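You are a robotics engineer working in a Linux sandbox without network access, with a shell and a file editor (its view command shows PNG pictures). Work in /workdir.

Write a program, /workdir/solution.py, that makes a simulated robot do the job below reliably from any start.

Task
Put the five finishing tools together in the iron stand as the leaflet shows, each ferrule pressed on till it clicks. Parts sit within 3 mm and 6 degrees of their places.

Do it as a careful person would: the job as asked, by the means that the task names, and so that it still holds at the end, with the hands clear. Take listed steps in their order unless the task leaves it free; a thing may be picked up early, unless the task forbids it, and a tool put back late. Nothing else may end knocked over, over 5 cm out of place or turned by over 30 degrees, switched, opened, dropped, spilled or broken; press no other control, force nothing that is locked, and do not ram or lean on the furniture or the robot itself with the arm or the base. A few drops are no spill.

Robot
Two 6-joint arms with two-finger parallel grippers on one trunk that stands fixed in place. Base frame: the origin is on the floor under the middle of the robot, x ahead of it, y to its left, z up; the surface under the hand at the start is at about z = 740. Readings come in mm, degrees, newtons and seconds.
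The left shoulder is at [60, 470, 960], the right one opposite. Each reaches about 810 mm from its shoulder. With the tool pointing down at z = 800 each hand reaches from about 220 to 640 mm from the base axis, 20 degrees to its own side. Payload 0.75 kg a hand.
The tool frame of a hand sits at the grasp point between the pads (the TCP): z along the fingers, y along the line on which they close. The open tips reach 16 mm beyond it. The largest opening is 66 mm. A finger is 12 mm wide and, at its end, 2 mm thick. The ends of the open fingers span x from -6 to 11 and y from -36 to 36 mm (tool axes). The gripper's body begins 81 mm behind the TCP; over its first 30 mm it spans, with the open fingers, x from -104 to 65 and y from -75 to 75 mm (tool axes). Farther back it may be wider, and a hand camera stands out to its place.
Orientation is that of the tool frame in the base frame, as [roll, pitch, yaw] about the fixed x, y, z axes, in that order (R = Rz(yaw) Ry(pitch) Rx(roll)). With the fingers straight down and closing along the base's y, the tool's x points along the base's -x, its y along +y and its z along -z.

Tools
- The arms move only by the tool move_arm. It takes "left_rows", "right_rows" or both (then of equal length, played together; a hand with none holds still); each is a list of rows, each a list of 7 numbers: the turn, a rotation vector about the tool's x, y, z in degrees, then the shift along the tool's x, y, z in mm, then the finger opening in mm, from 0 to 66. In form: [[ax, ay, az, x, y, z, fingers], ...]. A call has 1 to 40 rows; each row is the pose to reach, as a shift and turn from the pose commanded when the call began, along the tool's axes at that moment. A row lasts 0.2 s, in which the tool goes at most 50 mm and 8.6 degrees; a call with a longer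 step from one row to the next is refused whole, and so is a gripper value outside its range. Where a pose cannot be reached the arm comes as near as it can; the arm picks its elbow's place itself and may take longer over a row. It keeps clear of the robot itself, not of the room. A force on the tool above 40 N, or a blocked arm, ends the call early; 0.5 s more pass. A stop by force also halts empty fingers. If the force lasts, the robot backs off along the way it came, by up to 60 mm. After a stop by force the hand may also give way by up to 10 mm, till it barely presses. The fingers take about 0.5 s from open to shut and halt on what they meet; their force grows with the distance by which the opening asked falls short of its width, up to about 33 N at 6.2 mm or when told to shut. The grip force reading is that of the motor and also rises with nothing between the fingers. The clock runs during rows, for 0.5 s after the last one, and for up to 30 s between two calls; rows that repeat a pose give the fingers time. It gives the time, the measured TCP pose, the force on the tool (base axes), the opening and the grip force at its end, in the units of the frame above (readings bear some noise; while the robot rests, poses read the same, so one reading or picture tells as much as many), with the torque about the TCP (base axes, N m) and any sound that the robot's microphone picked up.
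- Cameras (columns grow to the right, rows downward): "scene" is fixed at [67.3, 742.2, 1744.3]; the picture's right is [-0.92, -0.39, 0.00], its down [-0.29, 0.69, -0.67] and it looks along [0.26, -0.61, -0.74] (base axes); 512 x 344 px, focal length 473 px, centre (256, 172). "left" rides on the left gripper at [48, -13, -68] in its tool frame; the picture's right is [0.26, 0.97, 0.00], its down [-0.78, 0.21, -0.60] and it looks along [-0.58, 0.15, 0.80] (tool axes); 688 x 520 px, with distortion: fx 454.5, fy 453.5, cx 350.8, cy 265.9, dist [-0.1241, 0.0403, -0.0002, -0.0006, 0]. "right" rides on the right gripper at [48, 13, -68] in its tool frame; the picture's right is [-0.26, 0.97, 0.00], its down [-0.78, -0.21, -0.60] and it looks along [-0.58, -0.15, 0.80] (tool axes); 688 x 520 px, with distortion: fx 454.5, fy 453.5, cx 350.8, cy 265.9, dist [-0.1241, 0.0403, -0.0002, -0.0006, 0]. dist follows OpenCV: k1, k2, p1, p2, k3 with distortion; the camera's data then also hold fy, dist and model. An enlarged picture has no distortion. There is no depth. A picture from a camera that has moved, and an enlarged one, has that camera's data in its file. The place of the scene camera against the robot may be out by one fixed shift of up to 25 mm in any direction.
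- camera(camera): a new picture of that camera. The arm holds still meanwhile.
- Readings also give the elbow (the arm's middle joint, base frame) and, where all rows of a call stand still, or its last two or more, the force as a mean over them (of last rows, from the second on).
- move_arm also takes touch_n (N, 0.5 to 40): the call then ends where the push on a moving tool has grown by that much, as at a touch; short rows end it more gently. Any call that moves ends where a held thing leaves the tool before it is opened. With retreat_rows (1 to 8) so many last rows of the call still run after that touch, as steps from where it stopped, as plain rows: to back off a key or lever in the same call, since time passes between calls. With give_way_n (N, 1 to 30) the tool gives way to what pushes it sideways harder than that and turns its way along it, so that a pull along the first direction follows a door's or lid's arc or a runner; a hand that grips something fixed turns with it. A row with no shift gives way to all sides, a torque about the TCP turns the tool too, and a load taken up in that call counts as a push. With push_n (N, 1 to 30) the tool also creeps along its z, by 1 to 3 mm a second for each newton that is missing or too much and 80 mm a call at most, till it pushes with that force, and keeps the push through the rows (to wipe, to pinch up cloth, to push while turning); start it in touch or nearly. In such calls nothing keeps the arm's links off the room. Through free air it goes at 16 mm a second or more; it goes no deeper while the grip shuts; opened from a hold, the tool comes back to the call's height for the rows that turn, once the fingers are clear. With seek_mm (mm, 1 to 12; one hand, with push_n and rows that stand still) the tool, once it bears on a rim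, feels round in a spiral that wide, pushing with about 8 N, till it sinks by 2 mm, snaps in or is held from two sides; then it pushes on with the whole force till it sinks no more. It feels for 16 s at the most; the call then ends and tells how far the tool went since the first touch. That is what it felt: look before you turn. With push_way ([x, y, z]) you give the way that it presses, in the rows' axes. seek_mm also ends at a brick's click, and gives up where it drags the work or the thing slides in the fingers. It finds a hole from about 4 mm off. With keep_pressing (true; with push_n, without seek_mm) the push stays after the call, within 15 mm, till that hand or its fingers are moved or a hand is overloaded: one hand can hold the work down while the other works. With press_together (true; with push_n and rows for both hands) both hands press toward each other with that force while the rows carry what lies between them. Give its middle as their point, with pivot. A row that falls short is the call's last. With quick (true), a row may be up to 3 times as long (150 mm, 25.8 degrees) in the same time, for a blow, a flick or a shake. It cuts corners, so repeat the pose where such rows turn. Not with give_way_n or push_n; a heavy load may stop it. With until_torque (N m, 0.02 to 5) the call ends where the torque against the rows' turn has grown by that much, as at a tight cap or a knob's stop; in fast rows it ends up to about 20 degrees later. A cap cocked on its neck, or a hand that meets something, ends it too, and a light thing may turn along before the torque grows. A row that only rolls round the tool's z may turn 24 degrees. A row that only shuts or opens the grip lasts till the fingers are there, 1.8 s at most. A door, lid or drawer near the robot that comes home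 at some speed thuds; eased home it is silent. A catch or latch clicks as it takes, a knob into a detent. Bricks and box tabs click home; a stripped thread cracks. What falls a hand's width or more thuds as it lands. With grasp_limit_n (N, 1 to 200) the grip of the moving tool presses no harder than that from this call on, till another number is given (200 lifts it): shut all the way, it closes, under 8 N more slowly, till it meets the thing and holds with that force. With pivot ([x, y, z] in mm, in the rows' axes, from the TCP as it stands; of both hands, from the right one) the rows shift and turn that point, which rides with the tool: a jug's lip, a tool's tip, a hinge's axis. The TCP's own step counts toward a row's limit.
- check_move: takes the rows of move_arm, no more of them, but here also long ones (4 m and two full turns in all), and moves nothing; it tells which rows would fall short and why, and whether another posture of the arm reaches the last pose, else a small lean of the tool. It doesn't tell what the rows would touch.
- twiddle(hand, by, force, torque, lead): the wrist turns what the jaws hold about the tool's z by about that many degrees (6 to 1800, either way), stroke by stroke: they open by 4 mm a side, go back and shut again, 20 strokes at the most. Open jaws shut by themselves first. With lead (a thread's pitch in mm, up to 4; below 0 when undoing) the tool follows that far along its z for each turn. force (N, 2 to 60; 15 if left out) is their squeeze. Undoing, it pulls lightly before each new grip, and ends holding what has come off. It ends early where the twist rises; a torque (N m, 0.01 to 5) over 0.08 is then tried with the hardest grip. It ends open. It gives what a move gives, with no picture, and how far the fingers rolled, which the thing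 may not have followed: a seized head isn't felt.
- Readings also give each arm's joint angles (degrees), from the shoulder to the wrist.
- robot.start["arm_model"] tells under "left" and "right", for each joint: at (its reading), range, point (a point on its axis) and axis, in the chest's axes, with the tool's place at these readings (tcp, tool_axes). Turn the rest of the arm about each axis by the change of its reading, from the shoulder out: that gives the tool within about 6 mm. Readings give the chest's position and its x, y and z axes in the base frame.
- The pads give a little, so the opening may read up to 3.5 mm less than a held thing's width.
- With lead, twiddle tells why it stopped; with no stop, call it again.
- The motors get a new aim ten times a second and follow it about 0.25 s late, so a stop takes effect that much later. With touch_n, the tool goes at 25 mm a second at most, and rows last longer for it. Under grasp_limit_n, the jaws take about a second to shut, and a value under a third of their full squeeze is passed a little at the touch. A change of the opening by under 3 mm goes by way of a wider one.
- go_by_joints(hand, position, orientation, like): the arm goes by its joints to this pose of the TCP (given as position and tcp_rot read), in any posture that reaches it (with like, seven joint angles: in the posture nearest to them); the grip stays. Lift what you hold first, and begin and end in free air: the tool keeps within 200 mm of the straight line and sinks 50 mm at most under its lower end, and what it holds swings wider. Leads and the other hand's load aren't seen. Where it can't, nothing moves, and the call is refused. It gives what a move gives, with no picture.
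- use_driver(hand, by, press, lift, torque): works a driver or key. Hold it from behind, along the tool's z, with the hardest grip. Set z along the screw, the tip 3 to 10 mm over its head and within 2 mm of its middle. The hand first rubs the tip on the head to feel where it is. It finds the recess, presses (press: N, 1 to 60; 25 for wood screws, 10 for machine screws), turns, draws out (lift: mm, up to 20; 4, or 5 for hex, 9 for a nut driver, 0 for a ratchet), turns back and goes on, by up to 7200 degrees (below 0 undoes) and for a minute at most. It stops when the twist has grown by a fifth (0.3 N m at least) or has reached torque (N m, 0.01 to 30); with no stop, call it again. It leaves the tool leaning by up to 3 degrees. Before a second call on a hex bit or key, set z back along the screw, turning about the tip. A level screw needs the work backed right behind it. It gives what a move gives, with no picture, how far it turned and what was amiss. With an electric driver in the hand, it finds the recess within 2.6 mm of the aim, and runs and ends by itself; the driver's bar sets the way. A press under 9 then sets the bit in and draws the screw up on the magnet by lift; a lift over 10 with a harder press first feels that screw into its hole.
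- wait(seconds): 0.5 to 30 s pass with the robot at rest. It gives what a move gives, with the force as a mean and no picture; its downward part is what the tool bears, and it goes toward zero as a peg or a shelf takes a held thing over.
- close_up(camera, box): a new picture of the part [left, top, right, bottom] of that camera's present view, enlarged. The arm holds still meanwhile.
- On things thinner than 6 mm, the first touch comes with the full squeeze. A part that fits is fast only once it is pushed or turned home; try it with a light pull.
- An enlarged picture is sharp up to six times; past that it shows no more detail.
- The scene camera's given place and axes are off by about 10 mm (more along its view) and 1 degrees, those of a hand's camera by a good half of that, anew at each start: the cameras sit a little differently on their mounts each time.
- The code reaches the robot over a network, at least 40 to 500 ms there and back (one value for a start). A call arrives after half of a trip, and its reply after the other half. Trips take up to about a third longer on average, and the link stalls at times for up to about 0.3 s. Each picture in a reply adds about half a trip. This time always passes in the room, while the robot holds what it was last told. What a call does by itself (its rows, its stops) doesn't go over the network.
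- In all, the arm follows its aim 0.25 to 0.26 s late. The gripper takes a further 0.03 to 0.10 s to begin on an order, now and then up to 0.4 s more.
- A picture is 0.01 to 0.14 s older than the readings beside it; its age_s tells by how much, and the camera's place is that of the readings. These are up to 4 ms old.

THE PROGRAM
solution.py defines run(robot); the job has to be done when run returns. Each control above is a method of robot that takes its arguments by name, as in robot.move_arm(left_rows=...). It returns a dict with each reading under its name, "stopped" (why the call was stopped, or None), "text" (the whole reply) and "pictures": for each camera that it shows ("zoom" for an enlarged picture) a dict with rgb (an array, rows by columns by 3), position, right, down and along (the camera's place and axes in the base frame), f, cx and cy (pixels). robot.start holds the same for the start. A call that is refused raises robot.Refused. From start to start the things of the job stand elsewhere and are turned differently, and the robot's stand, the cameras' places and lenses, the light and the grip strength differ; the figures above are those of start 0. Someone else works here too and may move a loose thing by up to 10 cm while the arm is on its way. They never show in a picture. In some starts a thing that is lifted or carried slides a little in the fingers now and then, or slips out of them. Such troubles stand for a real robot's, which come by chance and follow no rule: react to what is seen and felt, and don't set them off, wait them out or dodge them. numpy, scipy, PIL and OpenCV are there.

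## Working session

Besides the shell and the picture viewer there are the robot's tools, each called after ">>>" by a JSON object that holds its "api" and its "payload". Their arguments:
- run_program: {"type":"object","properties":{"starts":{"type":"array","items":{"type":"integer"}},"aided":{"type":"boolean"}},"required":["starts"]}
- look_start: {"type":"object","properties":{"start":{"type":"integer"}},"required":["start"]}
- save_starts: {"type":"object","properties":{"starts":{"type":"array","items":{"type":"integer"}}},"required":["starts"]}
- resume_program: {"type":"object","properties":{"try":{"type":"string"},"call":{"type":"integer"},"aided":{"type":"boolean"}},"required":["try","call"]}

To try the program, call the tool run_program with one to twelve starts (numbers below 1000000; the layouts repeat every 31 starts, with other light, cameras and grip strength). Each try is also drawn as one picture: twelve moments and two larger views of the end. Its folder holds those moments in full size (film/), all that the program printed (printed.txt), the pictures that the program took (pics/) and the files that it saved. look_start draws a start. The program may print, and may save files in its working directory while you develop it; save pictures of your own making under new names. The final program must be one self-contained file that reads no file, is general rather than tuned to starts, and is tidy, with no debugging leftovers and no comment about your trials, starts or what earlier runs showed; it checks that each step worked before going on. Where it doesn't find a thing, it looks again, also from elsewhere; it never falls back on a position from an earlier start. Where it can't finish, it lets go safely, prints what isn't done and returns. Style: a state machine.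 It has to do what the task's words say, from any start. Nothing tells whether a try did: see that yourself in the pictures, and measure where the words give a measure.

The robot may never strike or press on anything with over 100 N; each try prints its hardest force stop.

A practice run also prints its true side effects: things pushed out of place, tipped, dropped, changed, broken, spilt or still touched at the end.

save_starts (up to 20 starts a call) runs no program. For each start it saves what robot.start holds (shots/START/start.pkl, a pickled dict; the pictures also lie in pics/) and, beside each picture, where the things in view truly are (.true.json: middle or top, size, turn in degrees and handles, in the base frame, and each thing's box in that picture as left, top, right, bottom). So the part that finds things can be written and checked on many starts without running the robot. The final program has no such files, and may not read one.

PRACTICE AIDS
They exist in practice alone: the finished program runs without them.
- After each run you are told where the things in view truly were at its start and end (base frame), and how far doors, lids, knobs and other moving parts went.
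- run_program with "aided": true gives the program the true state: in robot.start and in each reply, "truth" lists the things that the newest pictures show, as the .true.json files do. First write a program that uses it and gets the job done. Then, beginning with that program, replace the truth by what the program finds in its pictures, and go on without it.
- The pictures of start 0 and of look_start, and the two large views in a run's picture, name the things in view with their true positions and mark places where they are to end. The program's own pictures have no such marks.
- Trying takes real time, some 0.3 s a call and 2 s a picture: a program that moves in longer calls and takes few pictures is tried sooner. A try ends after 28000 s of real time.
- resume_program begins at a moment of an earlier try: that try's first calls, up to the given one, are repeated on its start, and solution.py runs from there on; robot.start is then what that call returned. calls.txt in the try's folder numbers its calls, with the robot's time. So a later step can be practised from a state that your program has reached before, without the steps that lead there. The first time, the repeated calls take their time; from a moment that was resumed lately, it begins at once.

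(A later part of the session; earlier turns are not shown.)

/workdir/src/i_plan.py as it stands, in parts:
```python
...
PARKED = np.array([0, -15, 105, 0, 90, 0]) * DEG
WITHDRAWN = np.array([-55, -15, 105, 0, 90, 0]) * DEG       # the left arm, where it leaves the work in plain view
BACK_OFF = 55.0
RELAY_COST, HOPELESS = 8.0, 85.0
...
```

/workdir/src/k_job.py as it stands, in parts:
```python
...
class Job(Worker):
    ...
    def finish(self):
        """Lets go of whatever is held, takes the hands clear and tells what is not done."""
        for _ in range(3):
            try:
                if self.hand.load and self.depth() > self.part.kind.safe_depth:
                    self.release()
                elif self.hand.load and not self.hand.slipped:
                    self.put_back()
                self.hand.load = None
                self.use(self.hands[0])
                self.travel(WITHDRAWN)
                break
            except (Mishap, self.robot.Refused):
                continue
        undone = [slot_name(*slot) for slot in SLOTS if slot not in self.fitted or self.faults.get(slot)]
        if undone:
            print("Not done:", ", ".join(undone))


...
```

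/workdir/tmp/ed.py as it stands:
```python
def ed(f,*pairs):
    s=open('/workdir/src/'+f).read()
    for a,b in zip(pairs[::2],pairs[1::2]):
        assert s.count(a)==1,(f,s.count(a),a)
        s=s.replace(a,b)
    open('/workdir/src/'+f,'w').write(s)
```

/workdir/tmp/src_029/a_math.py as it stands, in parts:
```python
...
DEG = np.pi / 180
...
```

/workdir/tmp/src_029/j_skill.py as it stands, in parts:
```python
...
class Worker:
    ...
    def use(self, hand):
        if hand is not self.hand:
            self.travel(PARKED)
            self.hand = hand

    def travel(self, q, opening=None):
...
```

```bash
cd /workdir; cat src/a_math.py src/d_arm.py
```

```text
import itertools
from dataclasses import dataclass, replace
from functools import cached_property, lru_cache
from types import SimpleNamespace

import cv2
import numpy as np
from scipy.spatial import ConvexHull
from scipy.spatial.transform import Rotation

DEG = np.pi / 180
UP = np.array([0.0, 0.0, 1.0])
TABLE = 740.0


# ---------------------------------------------------------------------------------------------------------------------
# Rigid motions (4 x 4 matrices, mm and radians)
# ---------------------------------------------------------------------------------------------------------------------

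def rot(vector):
    return cv2.Rodrigues(np.asarray(vector, float).reshape(3))[0]


def rotvec(R):
    angle = np.arccos(np.clip((np.trace(R) - 1) / 2, -1, 1))
    if angle > 3.0:
        return cv2.Rodrigues(np.ascontiguousarray(R))[0].ravel()
    return np.array([R[2, 1] - R[1, 2], R[0, 2] - R[2, 0], R[1, 0] - R[0, 1]]) / (2 * np.sinc(angle / np.pi))


def rx(a):
    c, s = np.cos(a), np.sin(a)
    return np.array([[1, 0, 0], [0, c, -s], [0, s, c]])


def ry(a):
    c, s = np.cos(a), np.sin(a)
    return np.array([[c, 0, s], [0, 1, 0], [-s, 0, c]])


def rz(a):
    c, s = np.cos(a), np.sin(a)
    return np.array([[c, -s, 0], [s, c, 0], [0, 0, 1]])


def pose(R=None, p=(0, 0, 0)):
    T = np.eye(4)
    if R is not None:
        T[:3, :3] = R
    T[:3, 3] = p
    return T


def spin(axis, angle, origin=(0, 0, 0)):
    """Poses at one origin or many, turned about the x, y or z axis (0, 1, 2) by any array of angles."""
    i, j = (axis + 1) % 3, (axis + 2) % 3
    T = np.zeros((*np.shape(angle), 4, 4)) + np.eye(4)
    T[..., :3, 3] = origin
    T[..., i, i] = T[..., j, j] = np.cos(angle)
    T[..., j, i] = np.sin(angle)
    T[..., i, j] = -T[..., j, i]
    return T


def inv(T):
    return np.linalg.inv(T)


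def apply(T, points):
    """One point or a list of points, moved by one pose or by each of many."""
    points = np.asarray(points, float)
    origin = T[..., :3, 3] if points.ndim == 1 else T[..., None, :3, 3]
    return points @ np.swapaxes(T[..., :3, :3], -1, -2) + origin


def shifted(T, shift):
    return pose(None, shift) @ T


def nudged(T, step):
    """T shifted by step[:3] and turned about its own origin by step[3:], both in the axes of its parent."""
    return pose(rot(step[3:]) @ T[:3, :3], T[:3, 3] + step[:3])


def gap(A, B):
    """The step that nudges A onto B."""
    return np.r_[B[:3, 3] - A[:3, 3], rotvec(B[:3, :3] @ A[:3, :3].T)]


def norm(v):
    return np.linalg.norm(v, axis=-1)


def unit(v):
    return v / np.maximum(norm(v), 1e-12)[..., None]


def wrap(angle, period=2 * np.pi):
    return (angle + period / 2) % period - period / 2


def heading(v):
    return np.arctan2(v[1], v[0])


def turn_onto(a, b):
    """The least rotation that takes direction a to direction b."""
    axis = np.cross(a, b)
    return rot(unit(axis) * np.arctan2(norm(axis), a @ b))
# ---------------------------------------------------------------------------------------------------------------------
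# The arms: waist, shoulder, elbow, forearm roll, wrist and tool roll
# ---------------------------------------------------------------------------------------------------------------------

SHOULDERS = {"left": (60, 470, 960), "right": (60, -470, 960)}
UPPER_ARM, FOREARM, HAND = (59.55, 0, 300), 300.0, 199.73
JOINTS = [(2, (0, 0, 0)), (1, (0, 0, 0)), (1, UPPER_ARM), (2, (0, 0, FOREARM)), (1, (0, 0, 0)), (2, (0, 0, HAND))]
LOWEST = np.array([-130, -70, 20, -173, 6, -173]) * DEG
HIGHEST = np.array([130, 71, 160, 173, 123, 173]) * DEG
PLAY = np.array([0.3, 0.75, 0.42, 0.15, 0.17, 0.25]) * DEG          # how far friction lets each joint trail its aim
SCATTER = np.array([0.08, 0.12, 0.25, 0.08, 0.05, 0.1]) * DEG       # how much more a joint misses when it is driven
SAG = np.array([[0, 0, 0], [1.0, 0.5, 0.2], [0, 0.7, 0.15], [0, 0, 2.3], [0, 0, 0.7], [0, 0, 0]]) * DEG
OPEN = 66.0


def links(base, q):
    frames = [base]
    for k, (axis, origin) in enumerate(JOINTS):
        frames.append(frames[-1] @ spin(axis, q[..., k], origin))
    return frames[1:]


def joints_for(base, T):
    """The joint angles that put the tool at one pose or at each of many; NaN where that is too far."""
    T = inv(base) @ T
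    wrist = T[..., :3, 3] - HAND * T[..., :3, 2]
    upper, crank = norm(UPPER_ARM), np.arctan2(UPPER_ARM[0], UPPER_ARM[2])
    cosine = (norm(wrist) ** 2 - upper ** 2 - FOREARM ** 2) / (2 * upper * FOREARM)
    bend = np.arccos(np.where(abs(cosine) <= 1, cosine, np.nan))
    waist = np.arctan2(wrist[..., 1], wrist[..., 0])
    lean = np.arctan2(norm(wrist[..., :2]), wrist[..., 2])
    lean = lean - np.arctan2(FOREARM * np.sin(bend), upper + FOREARM * cosine)
    M = spin(1, -lean - bend) @ spin(2, -waist) @ T
    return np.stack([waist, lean - crank, bend + crank, np.arctan2(M[..., 1, 2], M[..., 0, 2]),
                     np.arccos(np.clip(M[..., 2, 2], -1, 1)), np.arctan2(M[..., 2, 1], -M[..., 2, 0])], -1)


def within_limits(q, margin=0.0):
    return ((q > LOWEST + margin) & (q < HIGHEST - margin)).all(-1)


def jacobian(frames):
    """How each joint nudges the tool."""
    axes = np.array([frame[:3, axis] for frame, (axis, _) in zip(frames, JOINTS)])
    levers = np.array([frames[-1][:3, 3] - frame[:3, 3] for frame in frames])
    return np.c_[np.cross(axes, levers), axes].T


def sag(q):
    """How far gravity pulls each joint off its aim."""
    frames = links(np.eye(4), q)
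    spans = np.diff([frames[k][..., :3, 3] for k in (1, 2, 3, 5)], axis=0) / FOREARM
    axes = np.stack([frame[..., :3, axis] for frame, (axis, _) in zip(frames, JOINTS)])
    return np.einsum("js,j...x,s...x->...j", SAG, axes, np.cross(UP, spans))


class Arm:
    """Drives one arm to joint readings. A joint trails its aim by its sag, by its play and by a rest that is learnt."""

    def __init__(self, robot, side):
        self.robot, self.side = robot, side
        self.base = pose(None, SHOULDERS[side])
        self.signs = np.array([-1, 1, 1, -1, 1, -1] if side == "left" else [1] * 6)
        self.aim = None                     # the commanded tool pose
        self.way = np.zeros(6)              # which way each joint was last driven
        self.trim = np.zeros(6)
        self.opening = OPEN
        self.clicks = 0
        self.read(robot.start)

    def read(self, reply):
        value = lambda name: np.array(reply[f"{self.side}_{name}"], float)
        coarse = np.delete(value("joint angles"), 2) * self.signs * DEG
        frames = links(self.base, coarse)
        tool = pose(Rotation.from_euler("xyz", value("tcp_rot") * DEG).as_matrix(), value("position"))
        weights = np.repeat([1 / 0.06, 1 / (0.06 * DEG)], 3)
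        A = np.r_[jacobian(frames) * weights[:, None], np.eye(6) / (0.03 * DEG)]
        self.q = coarse + np.linalg.lstsq(A, np.r_[gap(frames[-1], tool) * weights, np.zeros(6)], rcond=None)[0]
        self.width = float(value("grip_width"))
        self.clicks += any(sound in reply["text"] for sound in ("snap", "click"))

    def aim_for(self, q, way):
        return links(self.base, q - sag(q) - self.trim + PLAY * way)[-1]

    def jump(self, q):
        """Goes by the robot's own joint move, after which the commanded pose is known."""
        aim = self.aim_for(q, 0)
        like = np.insert(q * self.signs / DEG, 2, 0)
        angles = Rotation.from_matrix(aim[:3, :3]).as_euler("xyz", degrees=True)
        self.read(self.robot.go_by_joints(hand=self.side, position=aim[:3, 3].tolist(), orientation=angles.tolist(),
                                          like=like.tolist()))
        self.aim = aim

    def send(self, aims, opening=None):
        """Commands tool poses, one a row. Tells whether all of them ran."""
        self.opening = self.opening if opening is None else float(opening)
        rows = [[*(rotvec(T[:3, :3]) / DEG), *T[:3, 3], self.opening] for T in inv(self.aim) @ np.array(aims)]
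        reply = self.robot.move_arm(**{f"{self.side}_rows": np.round(rows, 4).tolist()})
        self.aim = aims[-1]
        self.read(reply)
        return not reply["stopped"]

    def follow(self, legs, pace=32.0):
        """Runs along legs, each a list of joint waypoints, at most so many mm a row and slower at each leg's ends."""
        aims, before = [], self.q
        for leg in legs:
            path = np.r_[[before], leg]
            fine = np.concatenate([np.linspace(a, b, 8, endpoint=False) for a, b in zip(path, path[1:])] + [path[-1:]])
            tools = links(self.base, fine)[-1]
            strides = [max(norm(s[:3]), 260 * norm(s[3:]), 1e-6) for s in map(gap, tools, tools[1:])]
            marks = np.r_[0, np.cumsum(strides)]
            count = int(marks[-1] / pace) + 1
            speeds = np.ones(1) if marks[-1] < pace / 3 else np.r_[0.3, 0.7, np.ones(count - 1), 0.6, 0.2]
            for q in np.array([np.interp(np.cumsum(speeds) / speeds.sum() * marks[-1], marks, c) for c in fine.T]).T:
                self.way = np.where(abs(q - before) > 0.02 * DEG, np.sign(q - before), self.way)
                aims.append(self.aim_for(q, self.way))
                before = q
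        aims = spaced(self.aim, aims) + aims[-1:]
        done = all(self.send(aims[k:k + 40]) for k in range(0, len(aims), 40))
        self.learn(before, 0.5 * done)
        return done

    def nudge(self, change, free=True):
        """Turns some joints a little; the others are aimed at the middle of their play, where they stay put."""
        goal = self.q + change
        self.way = np.sign(change)
        done = self.send(spaced(self.aim, [self.aim_for(goal, self.way)]))
        self.learn(goal, 0.25 * (done and free))
        return done

    def learn(self, goal, share):
        self.trim = np.clip(self.trim + share * (self.q - goal), -1.0 * DEG, 1.0 * DEG)

    def set_fingers(self, opening):
        """Moves the fingers while the arm rests in the middle of its play."""
        return self.nudge(np.zeros(6), False) and self.send([self.aim] * 2, opening)

    def regain(self, shift):
        """After a stop the commanded pose is not known: gets clear by a shift (tool axes) and commands it anew."""
        self.read(self.robot.move_arm(**{f"{self.side}_rows": [[0, 0, 0, *map(float, shift), self.opening]] * 2}))
        self.jump(self.q)


def cheapest_change(J, error):
    """The joint change that best removes a weighted error, counting the scatter of each joint that is driven."""
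    options = []
    for chosen in itertools.product((0, 1), repeat=6):
        A = J * chosen
        change = np.linalg.solve(A.T @ A + np.eye(6) / (3 * DEG) ** 2, A.T @ error) * chosen
        options.append((norm(error - A @ change) ** 2 + ((A * SCATTER) ** 2).sum(), change))
    return min(options[1:], key=lambda option: option[0])[1]


def spaced(start, aims):
    """The aims, with more between them where a row would be too long."""
    result = []
    for a, b in zip([start, *aims], aims):
        step = gap(a, b)
        count = int(max(norm(step[:3]) / 48, norm(step[3:]) / (8.3 * DEG))) + 1
        result += [nudged(a, step * k / count) for k in range(1, count + 1)]
    return result
```

```bash
cd /workdir; cat > tmp/e1.py <<'EOF'
import sys; sys.path.insert(0,'tmp')
from ed import ed
ed('i_plan.py', "WITHDRAWN = np.array([-55, -15, 105, 0, 90, 0]) * DEG       # the left arm, where it leaves the work in plain view\n",
 "WITHDRAWN = {side: np.r_[waist * DEG, PARKED[1:]] for side, waist in ((\"left\", -55), (\"right\", 55))}\n")
ed('k_job.py', """                self.use(self.hands[0])
                self.travel(WITHDRAWN)
""", """                for hand in sorted(self.hands, key=lambda hand: hand is not self.hand):
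                    self.hand = hand
                    self.travel(WITHDRAWN[hand.side])
""")
EOF
python tmp/e1.py; python build.py dev; cat dev/summ.sh dev/f.sh; cat dev/devlog.py
```

```text
#!/bin/bash
# usage: summ.sh RUNNUMBER [pattern]
cd /workdir
for d in runs/$1_start*; do echo "== ${d#runs/} $(grep -h 'END ' $d/log.txt | grep -v MEND | cut -c1-70) | dips $(grep -c ' dip ' $d/log.txt) relay $(grep -c RELAY $d/log.txt) search $(grep -c SEARCH $d/log.txt) tang $(grep -c 'PICK.* w6 ' $d/log.txt)"; grep -h "${2:-MISHAP\|CRASH\|CAPPED\|SHOVE\|MEND\|STOPPED\|REFUSED\|DOUBT}" $d/log.txt | sed 's/ t[0-9]* c[0-9]*\]/]/' | cut -c1-${3:-90} | head -${4:-12}; done
f () 
{ 
    awk -v a=$2 -v b=$3 '{n=substr($1,2)+0} n>=a && n<=b' runs/$1/log.txt | sed 's/ t[0-9]* c[0-9]*\]/]/' | cut -c1-${4:-130}
}
# ---- development logger ----
import pickle as _pk, time as _tm, traceback as _tb, os as _os, resource as _rs
cv2.setNumThreads(1)
np.set_printoptions(precision=1,suppress=True,linewidth=200,floatmode='fixed')
_LOG=[None]; _N=[0,0,0.0]; _U=np.array([1,1,1,DEG,DEG,DEG]); _T0=[0]; _F=[None]; _CAP=float(open("/workdir/tmp/CAP").read())*60; _CALLS=3200
class _Out(BaseException): pass
def _log(*a):
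    if _LOG[0] is None: _LOG[0]=open('log.txt','w')
    print(f'[{_N[0]} t{_N[2]:.0f} c{_tm.process_time():.0f}]',*a,file=_LOG[0],flush=True)
class _P(_pk.Pickler):
    def persistent_id(s,o):
        if isinstance(o,Kind) and o.name!='fingers': return ('kind',o.name)
        if isinstance(o,type) and o.__module__==__name__: return ('class',o.__name__)
        if isinstance(o,Chart): return ('chart',0)
        if isinstance(o,Picture): return ('lens',0)
        if isinstance(o,_Spy): return ('robot',0)
class _Spy:
    def __init__(s,r): s.r=r; s.start=r.start; s.Refused=r.Refused; _T0[0]=_now()
    def __getattr__(s,n):
        def f(**k):
            _N[0]+=1
            if _N[0]>_CALLS or _now()-_T0[0]>_CAP or _os.path.exists('/workdir/tmp/STOP'): raise _Out()
            try: r=getattr(s.r,n)(**k)
            except s.Refused as e: _log('REFUSED',n,str(e)[:200]); raise
            _N[2]=r.get('time',_N[2]); _F[0]=r
            if r.get('stopped'): _log('STOPPED',str(r['stopped'])[:150])
            if 'heard' in r['text']: _log('HEARD',r['text'][r['text'].index('heard'):].split('\n')[0][:80])
            return r
        return f
def _wrap(cls,name,before=None,after=None):
    old=getattr(cls,name)
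    def new(s,*a,**k):
        if before: before(s,*a,**k)
        try: r=old(s,*a,**k)
        except Mishap as e:
            if not hasattr(e,'told'): e.told=1; _log('MISHAP',name,e)
            raise
        if after: after(s,r,*a,**k)
        return r
    new.__name__=name; setattr(cls,name,new)
def _snap(w,hand,data):
    _N[1]+=1; _os.makedirs('snap',exist_ok=True); w._before={t:t.pose for t in w.things}
    d={k:v for k,v in data.items() if k!='rgb'}; d['png']=cv2.imencode('.png',np.ascontiguousarray(data['rgb']))[1]
    with open(f'snap/{_N[1]}.pkl','wb') as f: _P(f).dump((w,hand,d))
    if getattr(w,'_chart',None)!=id(w.chart):
        w._chart=id(w.chart); np.savez_compressed('chart.npz',clutter=w.chart.clutter,wall=w.chart.wall.astype(np.float16))
def _short(t): return (t.colour or t.kind.name)[:4]+('*' if t.holder else '^' if t.fitted else '')
def _dig(w,sh,hand,data):
    _log(f' pic{_N[1]}','wide' if sh.picture.dist.any() else 'zoom',hand.side[0],' '.join(f'{_short(t)}:'+(f'{f.agreement:.2f}/{norm((t.pose-w._before[t])[:3,3]):.1f}' if f else 'x%d'%t.misses) for t,f in sh.fits.items() if f or t.misses or t.holder))
    del w._before
_wrap(World,'digest',_snap,_dig)
_wrap(World,'forget',lambda w,t:_log('  forget',t.name,t.middle))
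_wrap(Belief,'add',lambda b,t,c:isinstance(t,Thing) and _log('  new',t.name,t.middle,f'tilt {np.arccos(np.clip(t.pose[2,2],-1,1))/DEG:.0f}'))
_wrap(World,'identify',None,lambda w,r,sh,h:_log('  ident',h.name,h.middle,h.close_looks,'|',' '.join(f'{v:.1f}' for v in h.likeness.values())))
def _part(j): return j.part.name+str(j.part.middle) if j.part else ''
for _n in 'begin survey find_stand search choose weigh_up relay fit doubt_stand seat release check mend review recover finish'.split():
    _wrap(Job,_n,lambda j,_n=_n:_log(_n.upper(),j.slot and slot_name(*j.slot) if _n in('fit','mend') else [slot_name(*s) for s in j.missing()] if _n=='search' else f'depth {j.depth():.1f}' if _n in('seat','release') else ''))
def _g(g): return f'lean {np.arccos(-g[2,2])/DEG:.0f}{"f" if g[2,0]>0 else ""} cant {np.arcsin(g[2,1])/DEG:.0f}'
_wrap(Job,'pick_up',lambda j:_log('PICK',_part(j),j.pick.hand.side,f'cost {j.pick.cost:.1f} w{j.pick.width:.0f}',_g(j.pick.grasp),'slot' if j.slot else 'FETCH'))
_wrap(Job,'shove',lambda j:_log('SHOVE',_part(j),j.pick.hand.side,f'cost {j.pick.cost:.1f}',j.pick.stroke,'->',apply(j.pick.result,j.part.kind.shape.middle)))
_wrap(Job,'choose_turn',None,lambda j,r:_log(f'  turn cost {r:.1f}',_g(inv(j.hand.load.local)),'pinch at',apply(inv(j.hand.load.local),PINCH)))
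def _off(j,s):
    o=inv(j.planned_place(*s))@j.fitted[s].pose; f=s[0].fold
    return f'{o[:3,3]} tilt {np.arccos(min(o[2,2],1))/DEG:.1f}'+(f' yaw {wrap(heading(o[:2,0]),2*np.pi/f)/DEG:.1f}' if f else '')
_wrap(Job,'fault',None,lambda j,r,s:_log('  fault',slot_name(*s),r,_off(j,s)))
_wrap(Worker,'steer',lambda j,*a:setattr(j,'_n',_N[0]),lambda j,r,T,p,w,n:n>4 and _log('  steer',f'{excess(w@j.miss(T,p)):.1f}',_N[0]-j._n,j.miss(T,p)/_U))
_wrap(Worker,'press',None,lambda j,r,T,s,t:_log(f'  press {s:.1f} went {r:.1f}',j.miss(T,j.hand.load.local[:3,3])/_U,'F',np.array(_F[0][j.hand.side+'_ft_force'])))
_wrap(Worker,'travel',None,lambda j,r,q,*a:abs(j.hand.q-q).max()>2*DEG and _log('  travel miss',(j.hand.q-q)/DEG,q/DEG))
_wrap(Worker,'grip',None,lambda j,r,*a:_log('  width',j.hand.width))
_wrap(Worker,'set_down',lambda j,T:_log('  set down',T[:3,3]))
_J=[None]; _NU=[None]
def _nudge(h,r,change,free=True):
    j=_J[0]
    if not free and h.load and j.turn is not None and change[1] and not change[[0,2,3,4,5]].any() and sys._getframe(2).f_code.co_name=='enter':
        _log('  dip' if change[1]>0 else '  lift',(j.part.pose-j.goal())[:3,3]-j.part.kind.depth*UP)
    if _NU[0] is None: _NU[0]=open('nudges.txt','w')
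    print(_N[0],h.side[0],int(free),*np.round(np.r_[h._q0,change,h.q-h._q0,h.trim]/DEG,3),file=_NU[0],flush=True)
import sys
_wrap(Arm,'nudge',lambda h,*a:setattr(h,'_q0',h.q),_nudge)
def run(robot):
    try: _J[0]=Job(_Spy(robot)); _J[0].run()
    except _Out: _log('CAPPED')
    except Exception: _log('CRASH',_tb.format_exc())
    _log('END',f'real {(_now()-_T0[0])/60:.0f} min, rss {_rs.getrusage(0).ru_maxrss/1000:.0f} MB')
```

```bash
cd /workdir; dev/summ.sh 030 "" 100 8 2>&1 | head -120
```

```text
== 030_start136 [827 t1338 c350] END real 38 min, rss 1102 MB | dips 18 relay 1 search 3 tang 1
[41] SHOVE bar[ 511.5 -136.8  746.2] right cost 12.1 [-74.2  24.1   0.0] -> [ 455.9 -102.0  746.2]
[104] SHOVE cross[ 437.2 -206.7  748.3] right cost 18.2 [-42.0   0.0   0.0] -> [ 415.2 -213.8  748.3
[134] SHOVE bar[ 504.9 -131.9  746.9] right cost 20.2 [-22.8  -7.4   0.0] -> [ 489.3 -127.8  746.9]
== 030_start137 [706 t1106 c174] END real 32 min, rss 261 MB | dips 15 relay 2 search 0 tang 0
[81] DOUBT_STAND 
[540] MISHAP grip the part is not to be seen
[549] MISHAP grip the part has moved
[590] MEND the green tool's bar
== 030_start138 [709 t1106 c215] END real 32 min, rss 320 MB | dips 16 relay 3 search 0 tang 1
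== 030_start139 [834 t1269 c220] END real 35 min, rss 257 MB | dips 19 relay 3 search 4 tang 0
[473] STOPPED stopped in row 26 (left hand): the held thing left the tool; the commanded pose is now
[475] MISHAP travel the move was stopped
[498] STOPPED stopped in row 7 (left hand): the held thing left the tool; the commanded pose is now 
[500] MISHAP pick_up the move was stopped
[633] STOPPED stopped in row 11 (left hand): the held thing left the tool; the commanded pose is now
[635] MISHAP travel the move was stopped
[768] STOPPED stopped in row 11 (right hand): the held thing left the tool; the commanded pose is no
[770] MISHAP travel the move was stopped
== 030_start140 [666 t1045 c165] END real 30 min, rss 255 MB | dips 16 relay 1 search 0 tang 0
[399] MISHAP grip the part is not to be seen
[627] MEND the white tool's triangle
== 030_start141 [640 t1052 c139] END real 29 min, rss 257 MB | dips 16 relay 1 search 0 tang 0
== 030_start142 [699 t1094 c195] END real 32 min, rss 272 MB | dips 17 relay 2 search 1 tang 1
== 030_start143 [741 t1221 c166] END real 33 min, rss 257 MB | dips 19 relay 2 search 0 tang 1
== 030_start144 [742 t1354 c183] END real 35 min, rss 253 MB | dips 17 relay 3 search 1 tang 0
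[58] DOUBT_STAND 
[405] MISHAP grip the part is not to be seen
== 030_start145 [648 t1089 c182] END real 32 min, rss 256 MB | dips 15 relay 2 search 0 tang 0
[400] MISHAP fit that is out of reach
== 030_start146 [646 t1002 c167] END real 30 min, rss 254 MB | dips 17 relay 0 search 0 tang 0
[606] MISHAP fit the held part has shifted
== 030_start147 [738 t1236 c254] END real 36 min, rss 1098 MB | dips 16 relay 2 search 2 tang 0
[220] MISHAP grip the part has moved
[224] SHOVE white handle[425.6   1.3 761.6] left cost 13.8 [21.2 29.1  0.0] -> [438.8  19.0 761.6]
[259] MISHAP grip the part is not to be seen
```

```bash
cd /workdir; . dev/f.sh; f 030_start147 150 275 170; echo; f 030_start145 385 415; echo; f 030_start146 590 625
```

```text
[151] CHECK 
[152]  pic43 wide l stan:0.67/0.3 red^:0.61/0.2 gree^:0.64/0.6 tria:0.81/0.3 bar:0.83/0.2 cros:0.52/0.3
[152]   fault the green tool's handle None [ 0.0 -0.5  0.1] tilt 0.1
[152] CHOOSE 
[152] PICK blue handle[532.7 296.8 785.0] left cost 0.0 w24 lean 19 cant 0 slot
[155]  pic44 wide l blue:0.82/0.1 ferr:0.84/0.0 ferr:0.78/0.7 ferr:0.80/0.0
[157]  pic45 wide l blue:0.77/0.0 ferr:0.82/0.0 ferr:0.79/0.2 ferr:0.82/0.0
[161]   steer 0.4 1 [ 0.0  0.1 -0.8  0.1  0.4  0.0]
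[163]   width 22.4
[165] WEIGH_UP 
[166]  pic46 wide l blue*:0.70/0.8 ferr:0.83/0.0 ferr:0.83/0.0
[166]   turn cost 0.0 lean 19 cant -0 pinch at [ 0.2 -0.1 56.3]
[166] FIT the blue tool's handle
[168]  pic47 wide l stan:0.55/0.0 red^:0.77/0.1 gree^:0.64/0.3 blue*:0.70/0.8 yell^:0.67/0.2
[171]  pic48 wide l stan:0.58/0.1 gree^:0.66/0.1 blue*:0.67/0.2 yell^:0.93/0.1
[173]   steer 1.0 2 [-1.1 -0.6 -0.1 -0.1  0.0 -0.5]
[174]   dip [ 0.2  1.5 -2.5]
[174] SEAT depth 2.5
[175]   press 5.0 went 4.1 [ -0.7   0.2 -17.4  -0.3  -0.1  -0.4] F [ 0.1 -0.2  4.6]
[176]   press 5.0 went 6.4 [  0.3  -0.5 -11.0  -0.6  -0.5  -1.2] F [-2.9  5.5  3.3]
[177]   press 5.0 went 6.1 [ 0.2 -1.1 -4.9 -0.9 -0.5 -1.1] F [-4.9  9.3  2.3]
[178]   press 5.0 went 3.8 [-0.1  0.1 -1.1 -0.7 -0.5 -1.4] F [-1.2  4.1  7.5]
[179]   press 3.6 went -0.4 [-0.6  1.5 -1.5 -0.4 -0.4 -1.4] F [-0.2  0.6  9.2]
[180] RELEASE depth 22.6
[185] CHECK 
[186]  pic49 wide l stan:0.63/0.1 gree^:0.64/0.1 blue^:0.67/0.3 tria:0.65/0.3 cros:0.72/0.1
[186]   fault the blue tool's handle None [ 0.1 -0.4  0.1] tilt 0.3
[186] CHOOSE 
[186] PICK white handle[487.3 114.1 785.0] left cost 0.0 w24 lean 23 cant 0 slot
[188]  pic50 wide l stan:0.60/1.1 whit:0.66/0.1 bar:0.74/0.2 ring:0.64/1.1 ferr:0.84/0.1 ferr:0.80/0.3 ferr:0.81/0.1
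[190]  pic51 wide l stan:0.54/1.1 whit:0.60/0.0 bar:0.76/0.1 ring:0.73/0.2 ferr:0.85/0.1 ferr:0.80/0.1 ferr:0.82/0.0
[194]   steer 0.5 2 [ 0.0  0.8 -0.1  0.6  0.9 -0.1]
[196]   width 22.3
[198] WEIGH_UP 
[199]  pic52 wide l stan:0.77/1.5 whit*:0.92/112.9 bar:0.76/0.0 ring:0.60/0.2 ferr:0.93/0.0 ferr:0.84/0.1 ferr:0.80/0.0
[199]   turn cost inf lean 150 cant 15 pinch at [ -8.9 -26.2  57.2]
[199] RELAY 
[199]   turn cost inf lean 150 cant 15 pinch at [ -8.9 -26.2  57.2]
[199]   set down [379.9  24.7 770.0]
[200]   travel miss [ 2.5 -1.4 -1.1  0.8  1.0  1.0] [ -64.4   49.1   85.8   88.4   33.5 -117.7]
[201]  pic53 wide l whit*:0.95/0.3 bar:0.62/0.4 ring:0.52/1.0
[210]   press 7.1 went 0.2 [-1.0  1.4 -5.5  0.7  0.3  1.1] F [-2.7  7.2 17.5]
[216]  pic54 wide l stan:0.72/6.2 whit:x1 yell^:0.78/0.0 ferr:0.61/0.0
[216] CHOOSE 
[216] PICK white handle[424.9  20.2 761.1] left cost 14.7 w24 lean 83 cant 0 slot
[219]  pic55 wide l stan:0.85/3.8 red^:0.62/0.1 ring:0.84/1.0 whit:x1
[220]  pic56 zoom l stan:0.97/0.1 whit:0.52/5.5
[220] MISHAP grip the part has moved
[220] RECOVER 
[224]  pic57 wide l stan:0.82/1.1 whit:0.52/1.0 red^:0.56/2.7 bar:0.76/0.8 star:0.77/0.1 ring:0.74/0.8
[224] CHOOSE 
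[224] SHOVE white handle[425.6   1.3 761.6] left cost 13.8 [21.2 29.1  0.0] -> [438.8  19.0 761.6]
[227]  pic58 wide l stan:0.83/0.6 whit:0.53/0.5 gree^:0.76/0.2 yell^:0.78/0.5 tria:0.82/0.1 bar:0.72/0.3
[233]   steer 0.6 1 [-0.4  0.1  0.5  0.8 -0.3 -0.0]
[233]   forget white handle [425.3   0.8 761.4]
[240]   steer 0.9 1 [ 1.2 -1.4  1.1 -0.8 -0.6 -0.4]
[247]  pic59 wide l stan:0.83/0.1 gree^:0.90/0.1 yell^:0.67/1.5 tria:0.73/0.1 bar:0.72/0.4
[247] CHOOSE 
[247] SEARCH ["the white tool's handle"]
[249]  pic60 wide l stan:0.80/0.5 red^:0.66/2.0 gree^:0.75/0.1 blue^:0.76/0.3 yell^:0.69/0.5 tria:0.86/0.1 bar:0.76/0.4 star:0.70/0.1 ring:0.70/0.2 ferr:0.61/0.0 ferr:0.6
[249]   new handle [436.3  19.2 751.8] tilt 90
[250]  pic61 zoom l bar:0.78/0.1
[250]   ident bar [520.7 -39.8 745.9] 3 | 3.8 0.9 14.2 3.0 5.2
[251]  pic62 zoom l ring:0.66/0.1
[251]   ident ring [547.6  41.8 747.6] 3 | 10.3 13.5 5.6 12.0 7.3
[253]  pic63 wide l stan:0.99/0.1 bar:0.74/0.1 star:0.75/0.1 ring:0.68/0.4 ferr:0.64/0.0 ferr:0.63/0.0 ferr:0.71/0.0 ferr:0.64/0.0 ferr:0.66/0.1 whit:0.89/0.2
[254]  pic64 zoom l star:0.75/0.1
[254]   ident star [411.1 136.2 748.6] 3 | 14.4 10.6 8.9 12.4 10.3
[254] CHOOSE 
[254] PICK white handle[438.2  16.7 751.9] right cost 11.0 w24 lean 67f cant -13 slot
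[258]  pic65 wide r whit:x1 star:0.66/0.2 ring:0.84/0.4 ferr:0.72/0.1 ferr:0.63/0.0 ferr:0.71/0.1
[259]   forget white handle [438.2  16.7 751.9]
[259]  pic66 zoom r star:0.80/0.1 whit:x2
[259] MISHAP grip the part is not to be seen
[259] RECOVER 
[263]  pic67 wide r stan:0.99/0.1 star:0.69/0.0 ring:0.82/0.1 ferr:0.67/0.0 ferr:0.64/0.0 ferr:0.65/0.0
[263] CHOOSE 
[263] SEARCH ["the white tool's handle"]
[265]  pic68 wide r stan:0.98/0.2 red^:0.82/1.3 bar:0.83/0.3 star:0.68/0.0 ring:0.60/0.0 ferr:0.60/0.0 ferr:0.75/0.0 ferr:0.69/0.0 ferr:0.63/0.0
[265]   new handle [477.5  53.2 751.8] tilt 90
[267]  pic69 wide r star:0.78/0.1 ring:0.76/0.0 ferr:0.73/0.0 ferr:0.78/0.0 ferr:0.76/0.0 ferr:0.82/0.0 whit:0.88/0.3
[267] CHOOSE 
[267] PICK white handle[480.1  53.2 751.7] left cost 14.2 w24 lean 81 cant 0 slot
[270]  pic70 wide l whit:0.80/0.3 bar:0.76/0.1 ring:0.84/0.1
[273]  pic71 wide l whit:0.75/0.1 bar:0.74/0.1 ring:0.75/0.0

[393]   steer 1.4 10 [-1.1 -1.2 -1.1 -3.1  0.5 -3.2]
[395]   width 17.8
[397] WEIGH_UP 
[398]  pic94 wide l stan:0.90/0.1 red^:0.79/0.0 ferr*:0.65/0.5
[398]   turn cost 2.7 lean 38 cant 0 pinch at [-0.6  1.5  9.6]
[398] FIT the white tool's ferrule
[400]  pic95 wide l whit^:0.77/0.1 bar:0.73/0.8 ferr*:0.84/0.5 ferr^:0.99/0.2
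[400] MISHAP fit that is out of reach
[400] RECOVER 
[401] WEIGH_UP 
[402]  pic96 wide l whit^:0.81/0.0 bar:0.74/0.1 ferr*:0.82/0.1 ferr^:0.99/0.0
[402]   turn cost inf lean 36 cant 1 pinch at [-0.5  1.3  9.4]
[402] RELAY 
[402]   turn cost inf lean 36 cant 1 pinch at [-0.5  1.3  9.4]
[402]   set down [275.0  75.0 740.0]
[404]  pic97 wide l ferr*:0.81/0.2
[407]   press 4.6 went 2.9 [-0.4  0.0 -0.1  0.1  0.2 -0.4] F [-4.8  5.3  5.4]
[408]   press 1.6 went -0.0 [-0.4  0.2 -0.2  0.1  0.7  0.1] F [ 6.4 -5.0  0.3]
[414]  pic98 wide l ferr:0.88/0.4
[414] CHOOSE 
[414] PICK ferrule[275.7  74.8 746.7] right cost 0.7 w20 lean 11f cant 0 slot

[591]  pic132 wide r tria:0.74/0.0
[592]  pic133 zoom r tria:0.66/0.0
[592]   ident triangle [ 324.6 -112.3  750.7] 3 | 5.8 4.4 2.7 4.4 14.6
[594]  pic134 wide r tria:0.73/0.1
[599]   steer 0.9 2 [ 0.6 -0.8  0.1 -0.4 -0.6  0.4]
[601]   width 11.6
[603] WEIGH_UP 
[604]  pic135 zoom r tria*:0.72/0.3
[604]   ident triangle [ 323.1 -113.1  785.2] 4 | 4.8 1.5 2.8 2.1 18.9
[604]   turn cost 2.0 lean 64f cant -0 pinch at [ 0.0 -0.6 28.9]
[604] FIT the white tool's triangle
[606]  pic136 wide r stan:0.78/0.1 whit^:0.89/0.0 tria*:0.70/0.4 bar^:0.56/0.1 star^:0.64/0.3 cros^:0.80/0.7 ring^:0.69/0.3 ferr^:
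[606] MISHAP fit the held part has shifted
[606] RECOVER 
[608] WEIGH_UP 
[609]  pic137 zoom r stan:0.80/0.1 tria*:0.74/0.2 bar^:0.61/0.1 star^:0.83/0.2 ring^:0.76/0.2 ferr^:0.94/0.0 ferr^:0.75/0.1
[609]   ident triangle [493.2 -89.2 918.7] 5 | 4.5 -1.1 1.9 1.8 23.2
[609]   turn cost 1.8 lean 64f cant -0 pinch at [-0.1 -0.3 29.3]
[609] FIT the white tool's triangle
[611]  pic138 wide r stan:0.91/0.1 tria*:0.73/0.2 bar^:0.54/0.0 star^:0.70/0.2 cros^:0.75/0.1 ring^:0.69/0.1 ferr^:0.94/0.0 ferr^:
[614]  pic139 zoom r whit^:0.85/0.1 tria*:0.71/0.5 bar^:0.74/0.1 cros^:0.77/0.1 ferr^:0.94/0.0
[615]   steer 0.9 1 [-0.5  0.5 -1.1 -0.2  0.0 -0.3]
[616]   dip [-0.2 -0.5 -2.6]
[616] SEAT depth 2.6
[617]   press 5.0 went 4.3 [ -0.1   0.3 -13.1  -0.2  -0.5  -0.2] F [-2.3 -1.8  3.6]
[618]   press 5.0 went 4.6 [ 0.1  0.5 -8.5 -0.1 -0.6 -0.2] F [-2.1 -3.1  4.2]
[619]   press 5.0 went 5.2 [ 0.2  0.9 -3.3 -0.0 -0.6 -0.2] F [-3.8 -3.4  5.2]
[620]   press 5.0 went 2.9 [-0.2 -1.1 -0.3 -0.7  0.1 -0.5] F [-3.6 -3.7  3.7]
[621]   press 2.8 went 0.2 [ 0.3 -0.9 -0.2 -0.5 -0.1 -0.5] F [-1.6 -0.6 -1.5]
[622] RELEASE depth 19.3
```

```bash
cd /workdir; python dev/snap.py 030_start147 51 52 53 54 2>&1 | tail -5; cat src/h_find.py | sed -n 200,440p
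```

```text
        self.bulky = opened(self.clutter > 0, 19)
        self.blocks = []
        tall = opened((self.clutter > 20) & ~paper, 25).view(np.uint8)
        for outline in cv2.findContours(tall, cv2.RETR_EXTERNAL, cv2.CHAIN_APPROX_SIMPLE)[0]:
            middle, sizes, turn = cv2.minAreaRect(outline)
            if 0.8 * np.prod(sizes) < cv2.contourArea(outline) < 15000:
                corners = cv2.boxPoints((middle, np.subtract(sizes, 5), turn))[:, ::-1] + MAP_CORNER
                shape = Shape().solid(level(corners, TABLE), level(corners, TABLE + 25))
                self.blocks.append(Thing(Kind("block", shape), np.eye(4)))

    def clear(self, thing):
        """Small clutter where a known thing lies is that thing itself, or its shadow."""
        near = np.zeros(MAP_SIZE, np.uint8)
        cv2.circle(near, np.rint(thing.middle[:2] - MAP_CORNER).astype(int)[::-1], 30, 1, -1)
        self.clutter[near.view(bool) & ~self.bulky] = 0

    @staticmethod
    def carve(shots):
        views = []
        for shot in shots:
            shot.hand.q, q = shot.q, shot.hand.q
            shot.settle()
            table = opened(shot.painted("table"), 3)
            marks = np.where(table, 1, np.where(shot.painted("white"), 6, 2)) * ~explained(shot, 4)
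            views.append((shot, marks.astype(np.uint8)))
            shot.hand.q = q

        def marks_at(points):
            result = np.zeros(len(points), np.uint8)
            for shot, marks in views:
                some = np.flatnonzero(shot.in_view(points))
                result[some] |= sample(marks, shot.pixels(points[some]), cv2.INTER_NEAREST)
            return result

        cells = np.stack(np.mgrid[0.5:MAP_SIZE[0]:2, 0.5:MAP_SIZE[1]:2], -1) + MAP_CORNER
        ground = marks_at(level(cells.reshape(-1, 2), TABLE + 2)).reshape(cells.shape[:2])
        solid = opened(ground % 4 == 2, 3)
        heights = np.zeros(solid.shape, np.uint8)
        for top in LEVELS[LEVELS < 30]:
            heights[solid] = top
            solid[solid] = marks_at(level(cells[solid], TABLE + top)) % 2 == 0
        paper = Chart.leaflets(ground, cells[:, 0, 0], cells[0, :, 1])
        return [layer.repeat(2, 0).repeat(2, 1) for layer in (heights, paper)]

    @staticmethod
    def leaflets(ground, x, y):
        """The cells under the leaflets and the wall: all behind the base line where no table is to be seen."""
        white = opened(closed(ground == 6, 3), 5, 21) & (np.cumsum(ground % 2, 0) > 20) & (x[:, None] > 520)
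        line = base_line(white, x, y)
        table = closed(opened(ground % 2 == 1, 3), 31)
        before = (x[:, None] > line - 200) & (x[:, None] < line)
        elsewhere = ((ground > 0) & before).sum(0) > 4 * (table & before).sum(0) + 20       # past the table's end
        paper = opened((x[:, None] > line + 100 * elsewhere) & (white | ~table), 5, 11)
        return np.logical_or.accumulate(paper, 0)


# ---------------------------------------------------------------------------------------------------------------------
# The world: all that the pictures have told
# ---------------------------------------------------------------------------------------------------------------------

class World:
    def __init__(self, robot):
        self.belief = Belief()
        self.hands = [Hand(robot, side, self.belief) for side in SHOULDERS]
        self.things = []
        self.label_evidence = 0.0
        self.chart = Chart()

    def all(self, kind, colour=None):
        return [thing for thing in self.things if thing.kind is kind and colour in (None, thing.colour)]

    @property
    def stand(self):
        return next(iter(self.all(STAND)), None)

    @property
    def stand_known(self):
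        return self.stand is not None and self.label_evidence > 1.5

    def forget(self, thing):
        self.things.remove(thing)
        self.belief.remove(thing)
        self.label_evidence *= thing.kind is not STAND

    def put(self, thing, T, give, holder=None, fitted=False):
        """Notes that a thing has been taken up, set down or fitted, at a pose that may be off by so much freedom."""
        thing.holder, thing.fitted = holder, fitted
        thing.local = inv(holder.tool()) @ T if holder else T
        thing.misses, thing.failed_grips = 0, []
        self.belief.reset(thing, thing.freedom * give ** 2)

    def draw_chart(self, shots):
        self.chart = Chart(shots)
        for thing in self.things:
            self.chart.clear(thing)

    def anchor(self):
        """From now on the stand counts as the fixed point, and all else is in doubt against it."""
        self.belief.update(lambda: (np.zeros(6), self.stand.rows(self.belief)), np.linalg.inv(spread(0.02, 0.01)))

    def digest(self, hand, data):
        """Brings the belief up to date with a picture."""
        shot = Shot(hand, data, self.things, self.chart.blocks)
        hand.note_view()
        shot.settle()
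        if hand.finger_views < 3 and not hand.load:
            hand.finger_views += bool(self.track(shot, shot.fingers))
        order = sorted(self.things, key=lambda thing: (thing.misses, thing.hits < 2, -thing.kind.shape.radius))
        shot.fits = {thing: self.track(shot, thing) for thing in order if shot.may_show(thing)}
        for thing in order:
            if thing.misses >= min(thing.hits, 2) and thing.loose:
                self.forget(thing)
        shot.settle()
        if shot.fits.get(self.stand):
            self.read_label(shot)
        return shot

    def track(self, shot, thing):
        """Finds a known thing in a picture where it was, or else near it if it fits clearly better there."""
        doubt = 2 * relative_doubt(shot.hand, thing) + spread(0.15, 0.15)
        fit = shot.fit(thing, doubt + slack_of(thing) * 0.3 ** 2, 2)
        if thing is shot.hand.load or thing.fitted and fit and fit.shown > 0.6 and fit.count > 150:
            fit = self.follow_turn(shot, thing, fit, doubt)
        if not fit or not fit.telling:
            return None
        for give in () if thing is shot.fingers else (3.5, 7) if thing.holder else (3.5,):
            wider = None if fit.good else shot.fit(thing, doubt + slack_of(thing) * give ** 2, 2)
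            if wider and wider.good and wider.agreement > fit.agreement + 0.1:
                fit = wider
        if fit.good or thing.holder and fit.agreement > 0.4:
            self.absorb(shot, thing, fit)
            return fit
        covered = thing.loose and thing.hits > 1 and fit.shares["table"] < 0.3
        plain = fit.whole > (0.3 if thing.holder else 0.6) and fit.count > 50
        thing.misses += plain and fit.agreement < 0.42 and not covered
        return None

    def follow_turn(self, shot, part, fit, doubt):
        """Where a part fits poorly, tries it swung a little between the fingers, then rolled, then swung far."""
        stages = [(0.82, part.swung(2, 4.2), 0.6, 0.04), (0.5, part.rolled(), 1.5, 0.14),
                  (0.5, part.swung(16, 10.5), 1.5, 0.14)]
        for enough, poses, give, gain in stages:
            agreement = max(fit.agreement if fit and fit.telling else 0, 0.42)
            if agreement < enough:
                wider = doubt + slack_of(part) * give ** 2
                fits = [shot.fit(Thing(part.kind, T), wider, 2, instead=part) for T in poses]
                best = best_fit(other for other in fits if other and other.telling)
                if best and best.agreement > agreement + gain:
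                    fit, part.local = best, part.local @ inv(part.pose) @ best.expected
                    self.belief.loosen(part, part.freedom * give ** 2)
        return fit

    def absorb(self, shot, thing, fit):
        """Updates the belief by a fit. What is too surprising is put down to the thing having given."""
        gives = [0, 0.2, 0.5, 1.2, 3, 7] if thing in self.things else [0]
        surprises = [fit.surprise(shot.hand, thing, slack_of(thing) * give ** 2) for give in gives]
        k = next(k for k, surprise in enumerate(surprises) if surprise < max(18, surprises[-1] + 10))
        if gives[k]:
            self.belief.loosen(thing, thing.freedom * gives[k] ** 2)
        self.belief.update(fit.observer(shot.hand, thing), fit.information / max(surprises[k] / 12, 1))
        thing.hits, thing.misses = thing.hits + 1, 0
        if thing.loose:
            self.keep_on_table(thing)
        if thing.kind is HANDLE:
            thing.likeness = {colour: thing.likeness.get(colour, 0) + share for colour, share in lacquers(fit).items()}
            thing.colour = max(thing.likeness, key=thing.likeness.get)
        shot.settle()

    def keep_on_table(self, part):
        """No part reaches into the table."""
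        corners = part.kind.shape.corners
        for _ in range(2):
            lowest = corners[(corners @ part.pose[2, :3]).argmin()]
            sunk = lambda: TABLE - apply(part.pose, lowest)[2:]
            rows = lambda: transport(part.pose[:3, :3] @ lowest)[2:3] @ part.rows(self.belief)
            if sunk() > 1:
                self.belief.update(lambda: (sunk(), rows()), np.eye(1) / 0.6 ** 2)

    def read_label(self, shot):
        """Turns the stand's frame so that the label is where it belongs."""
        stand = self.stand
        for sign, T in ((1, stand.pose), (-1, stand.pose @ spin(2, np.pi))):
            points = apply(T, LABEL)
            facing = -unit(shot.eye - points.mean(0)) @ T[:3, 1]
            points = points[shot.in_view(points) & ~shot.hidden(points, shot.screens(stand, T))]
            if facing * shot.scale(T[:3, 3]) > 0.35 and len(points) > 15:
                light = sample(shot.picture.tone, shot.pixels(points)).mean(-1)
                beside = apply(T, LABEL + [44, 0, 0])
                beside = beside[shot.in_view(beside) & ~shot.hidden(beside, shot.screens(stand, T))]
                if len(beside) > 10:
                    contrast = np.median(light) - np.median(sample(shot.picture.tone, shot.pixels(beside)).mean(-1))
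                    self.label_evidence += sign * np.clip(contrast / 25 - 1, -1, 1)
        if self.label_evidence < 0:
            stand.local, self.label_evidence = stand.local @ spin(2, np.pi), -self.label_evidence

    def identify(self, shot, head):
        """Weighs which motif a head bears and takes the likeliest. What looks like none of them is no head."""
        T = head.pose
        if shot.hidden(apply(T, level(circle(10, 12), 48)), shot.screens(head, T)).mean() > 0.3:
            return
        guises = {kind: best_guise(shot, head, kind) for kind in HEADS.values()}
        if not all(guise and guise.fit.shown > 0.45 for guise in guises.values()):
            return
        if max(guise.fit.agreement for guise in guises.values()) < 0.45:
            if not head.close_looks and head.loose:
                self.forget(head)
            return
        for kind, guise in guises.items():
            head.likeness[kind] = head.likeness.get(kind, 0) + guise.likeness * min(shot.scale(head.middle), 6)
        head.close_looks += 1
        best = max(guises, key=lambda kind: head.likeness[kind] - min(self.claim(kind, head), 1.2 * head.close_looks))
        guise, tracked = guises[best], shot.fits[head].agreement if shot.fits.get(head) else 0.45
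        if best is not head.kind or guise.fit.agreement > tracked + (-0.03 if guise.at_rest else 0.05):
            head.kind, head.local = best, head.local @ inv(T) @ guise.fit.expected
            if guise.at_rest:
                self.belief.reset(head, head.freedom + ANYWHERE)
            else:
                self.belief.loosen(head, spread(1.2, 4))
            self.absorb(shot, head, guise.fit)

    def claim(self, kind, head):
        """How much it speaks against a motif for a head that another one seems to bear it."""
        return max((other.lead / 2 for other in self.all(kind) if other.close_looks and other is not head), default=0)

    def discover(self, shot, thorough=False):
        """Adds what a picture shows beyond the known things."""
        colours = [colour for colour in COLOURS if not self.all(HANDLE, colour)]
        heads = [kind for kind in HEADS.values() if not self.all(kind)]
        finders = [find_stand(shot) if not self.stand else (), find_standing_handles(shot),
                   find_lying_handles(shot, colours) if thorough else (),
                   find_heads(shot, HEADS.values(), heads if thorough else []), find_standing_ferrules(shot),
                   find_lying_ferrules(shot) if thorough and len(self.all(FERRULE)) < 5 else ()]
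        for fit in itertools.chain(*finders):
            thing = Thing(fit.kind, fit.expected)
            if all(norm(other.middle - thing.middle) > 9 for other in self.things):
                self.things.append(thing)
                self.belief.add(thing, thing.freedom * 5 ** 2 + ANYWHERE)
                self.absorb(shot, thing, fit)
                self.chart.clear(thing)
```

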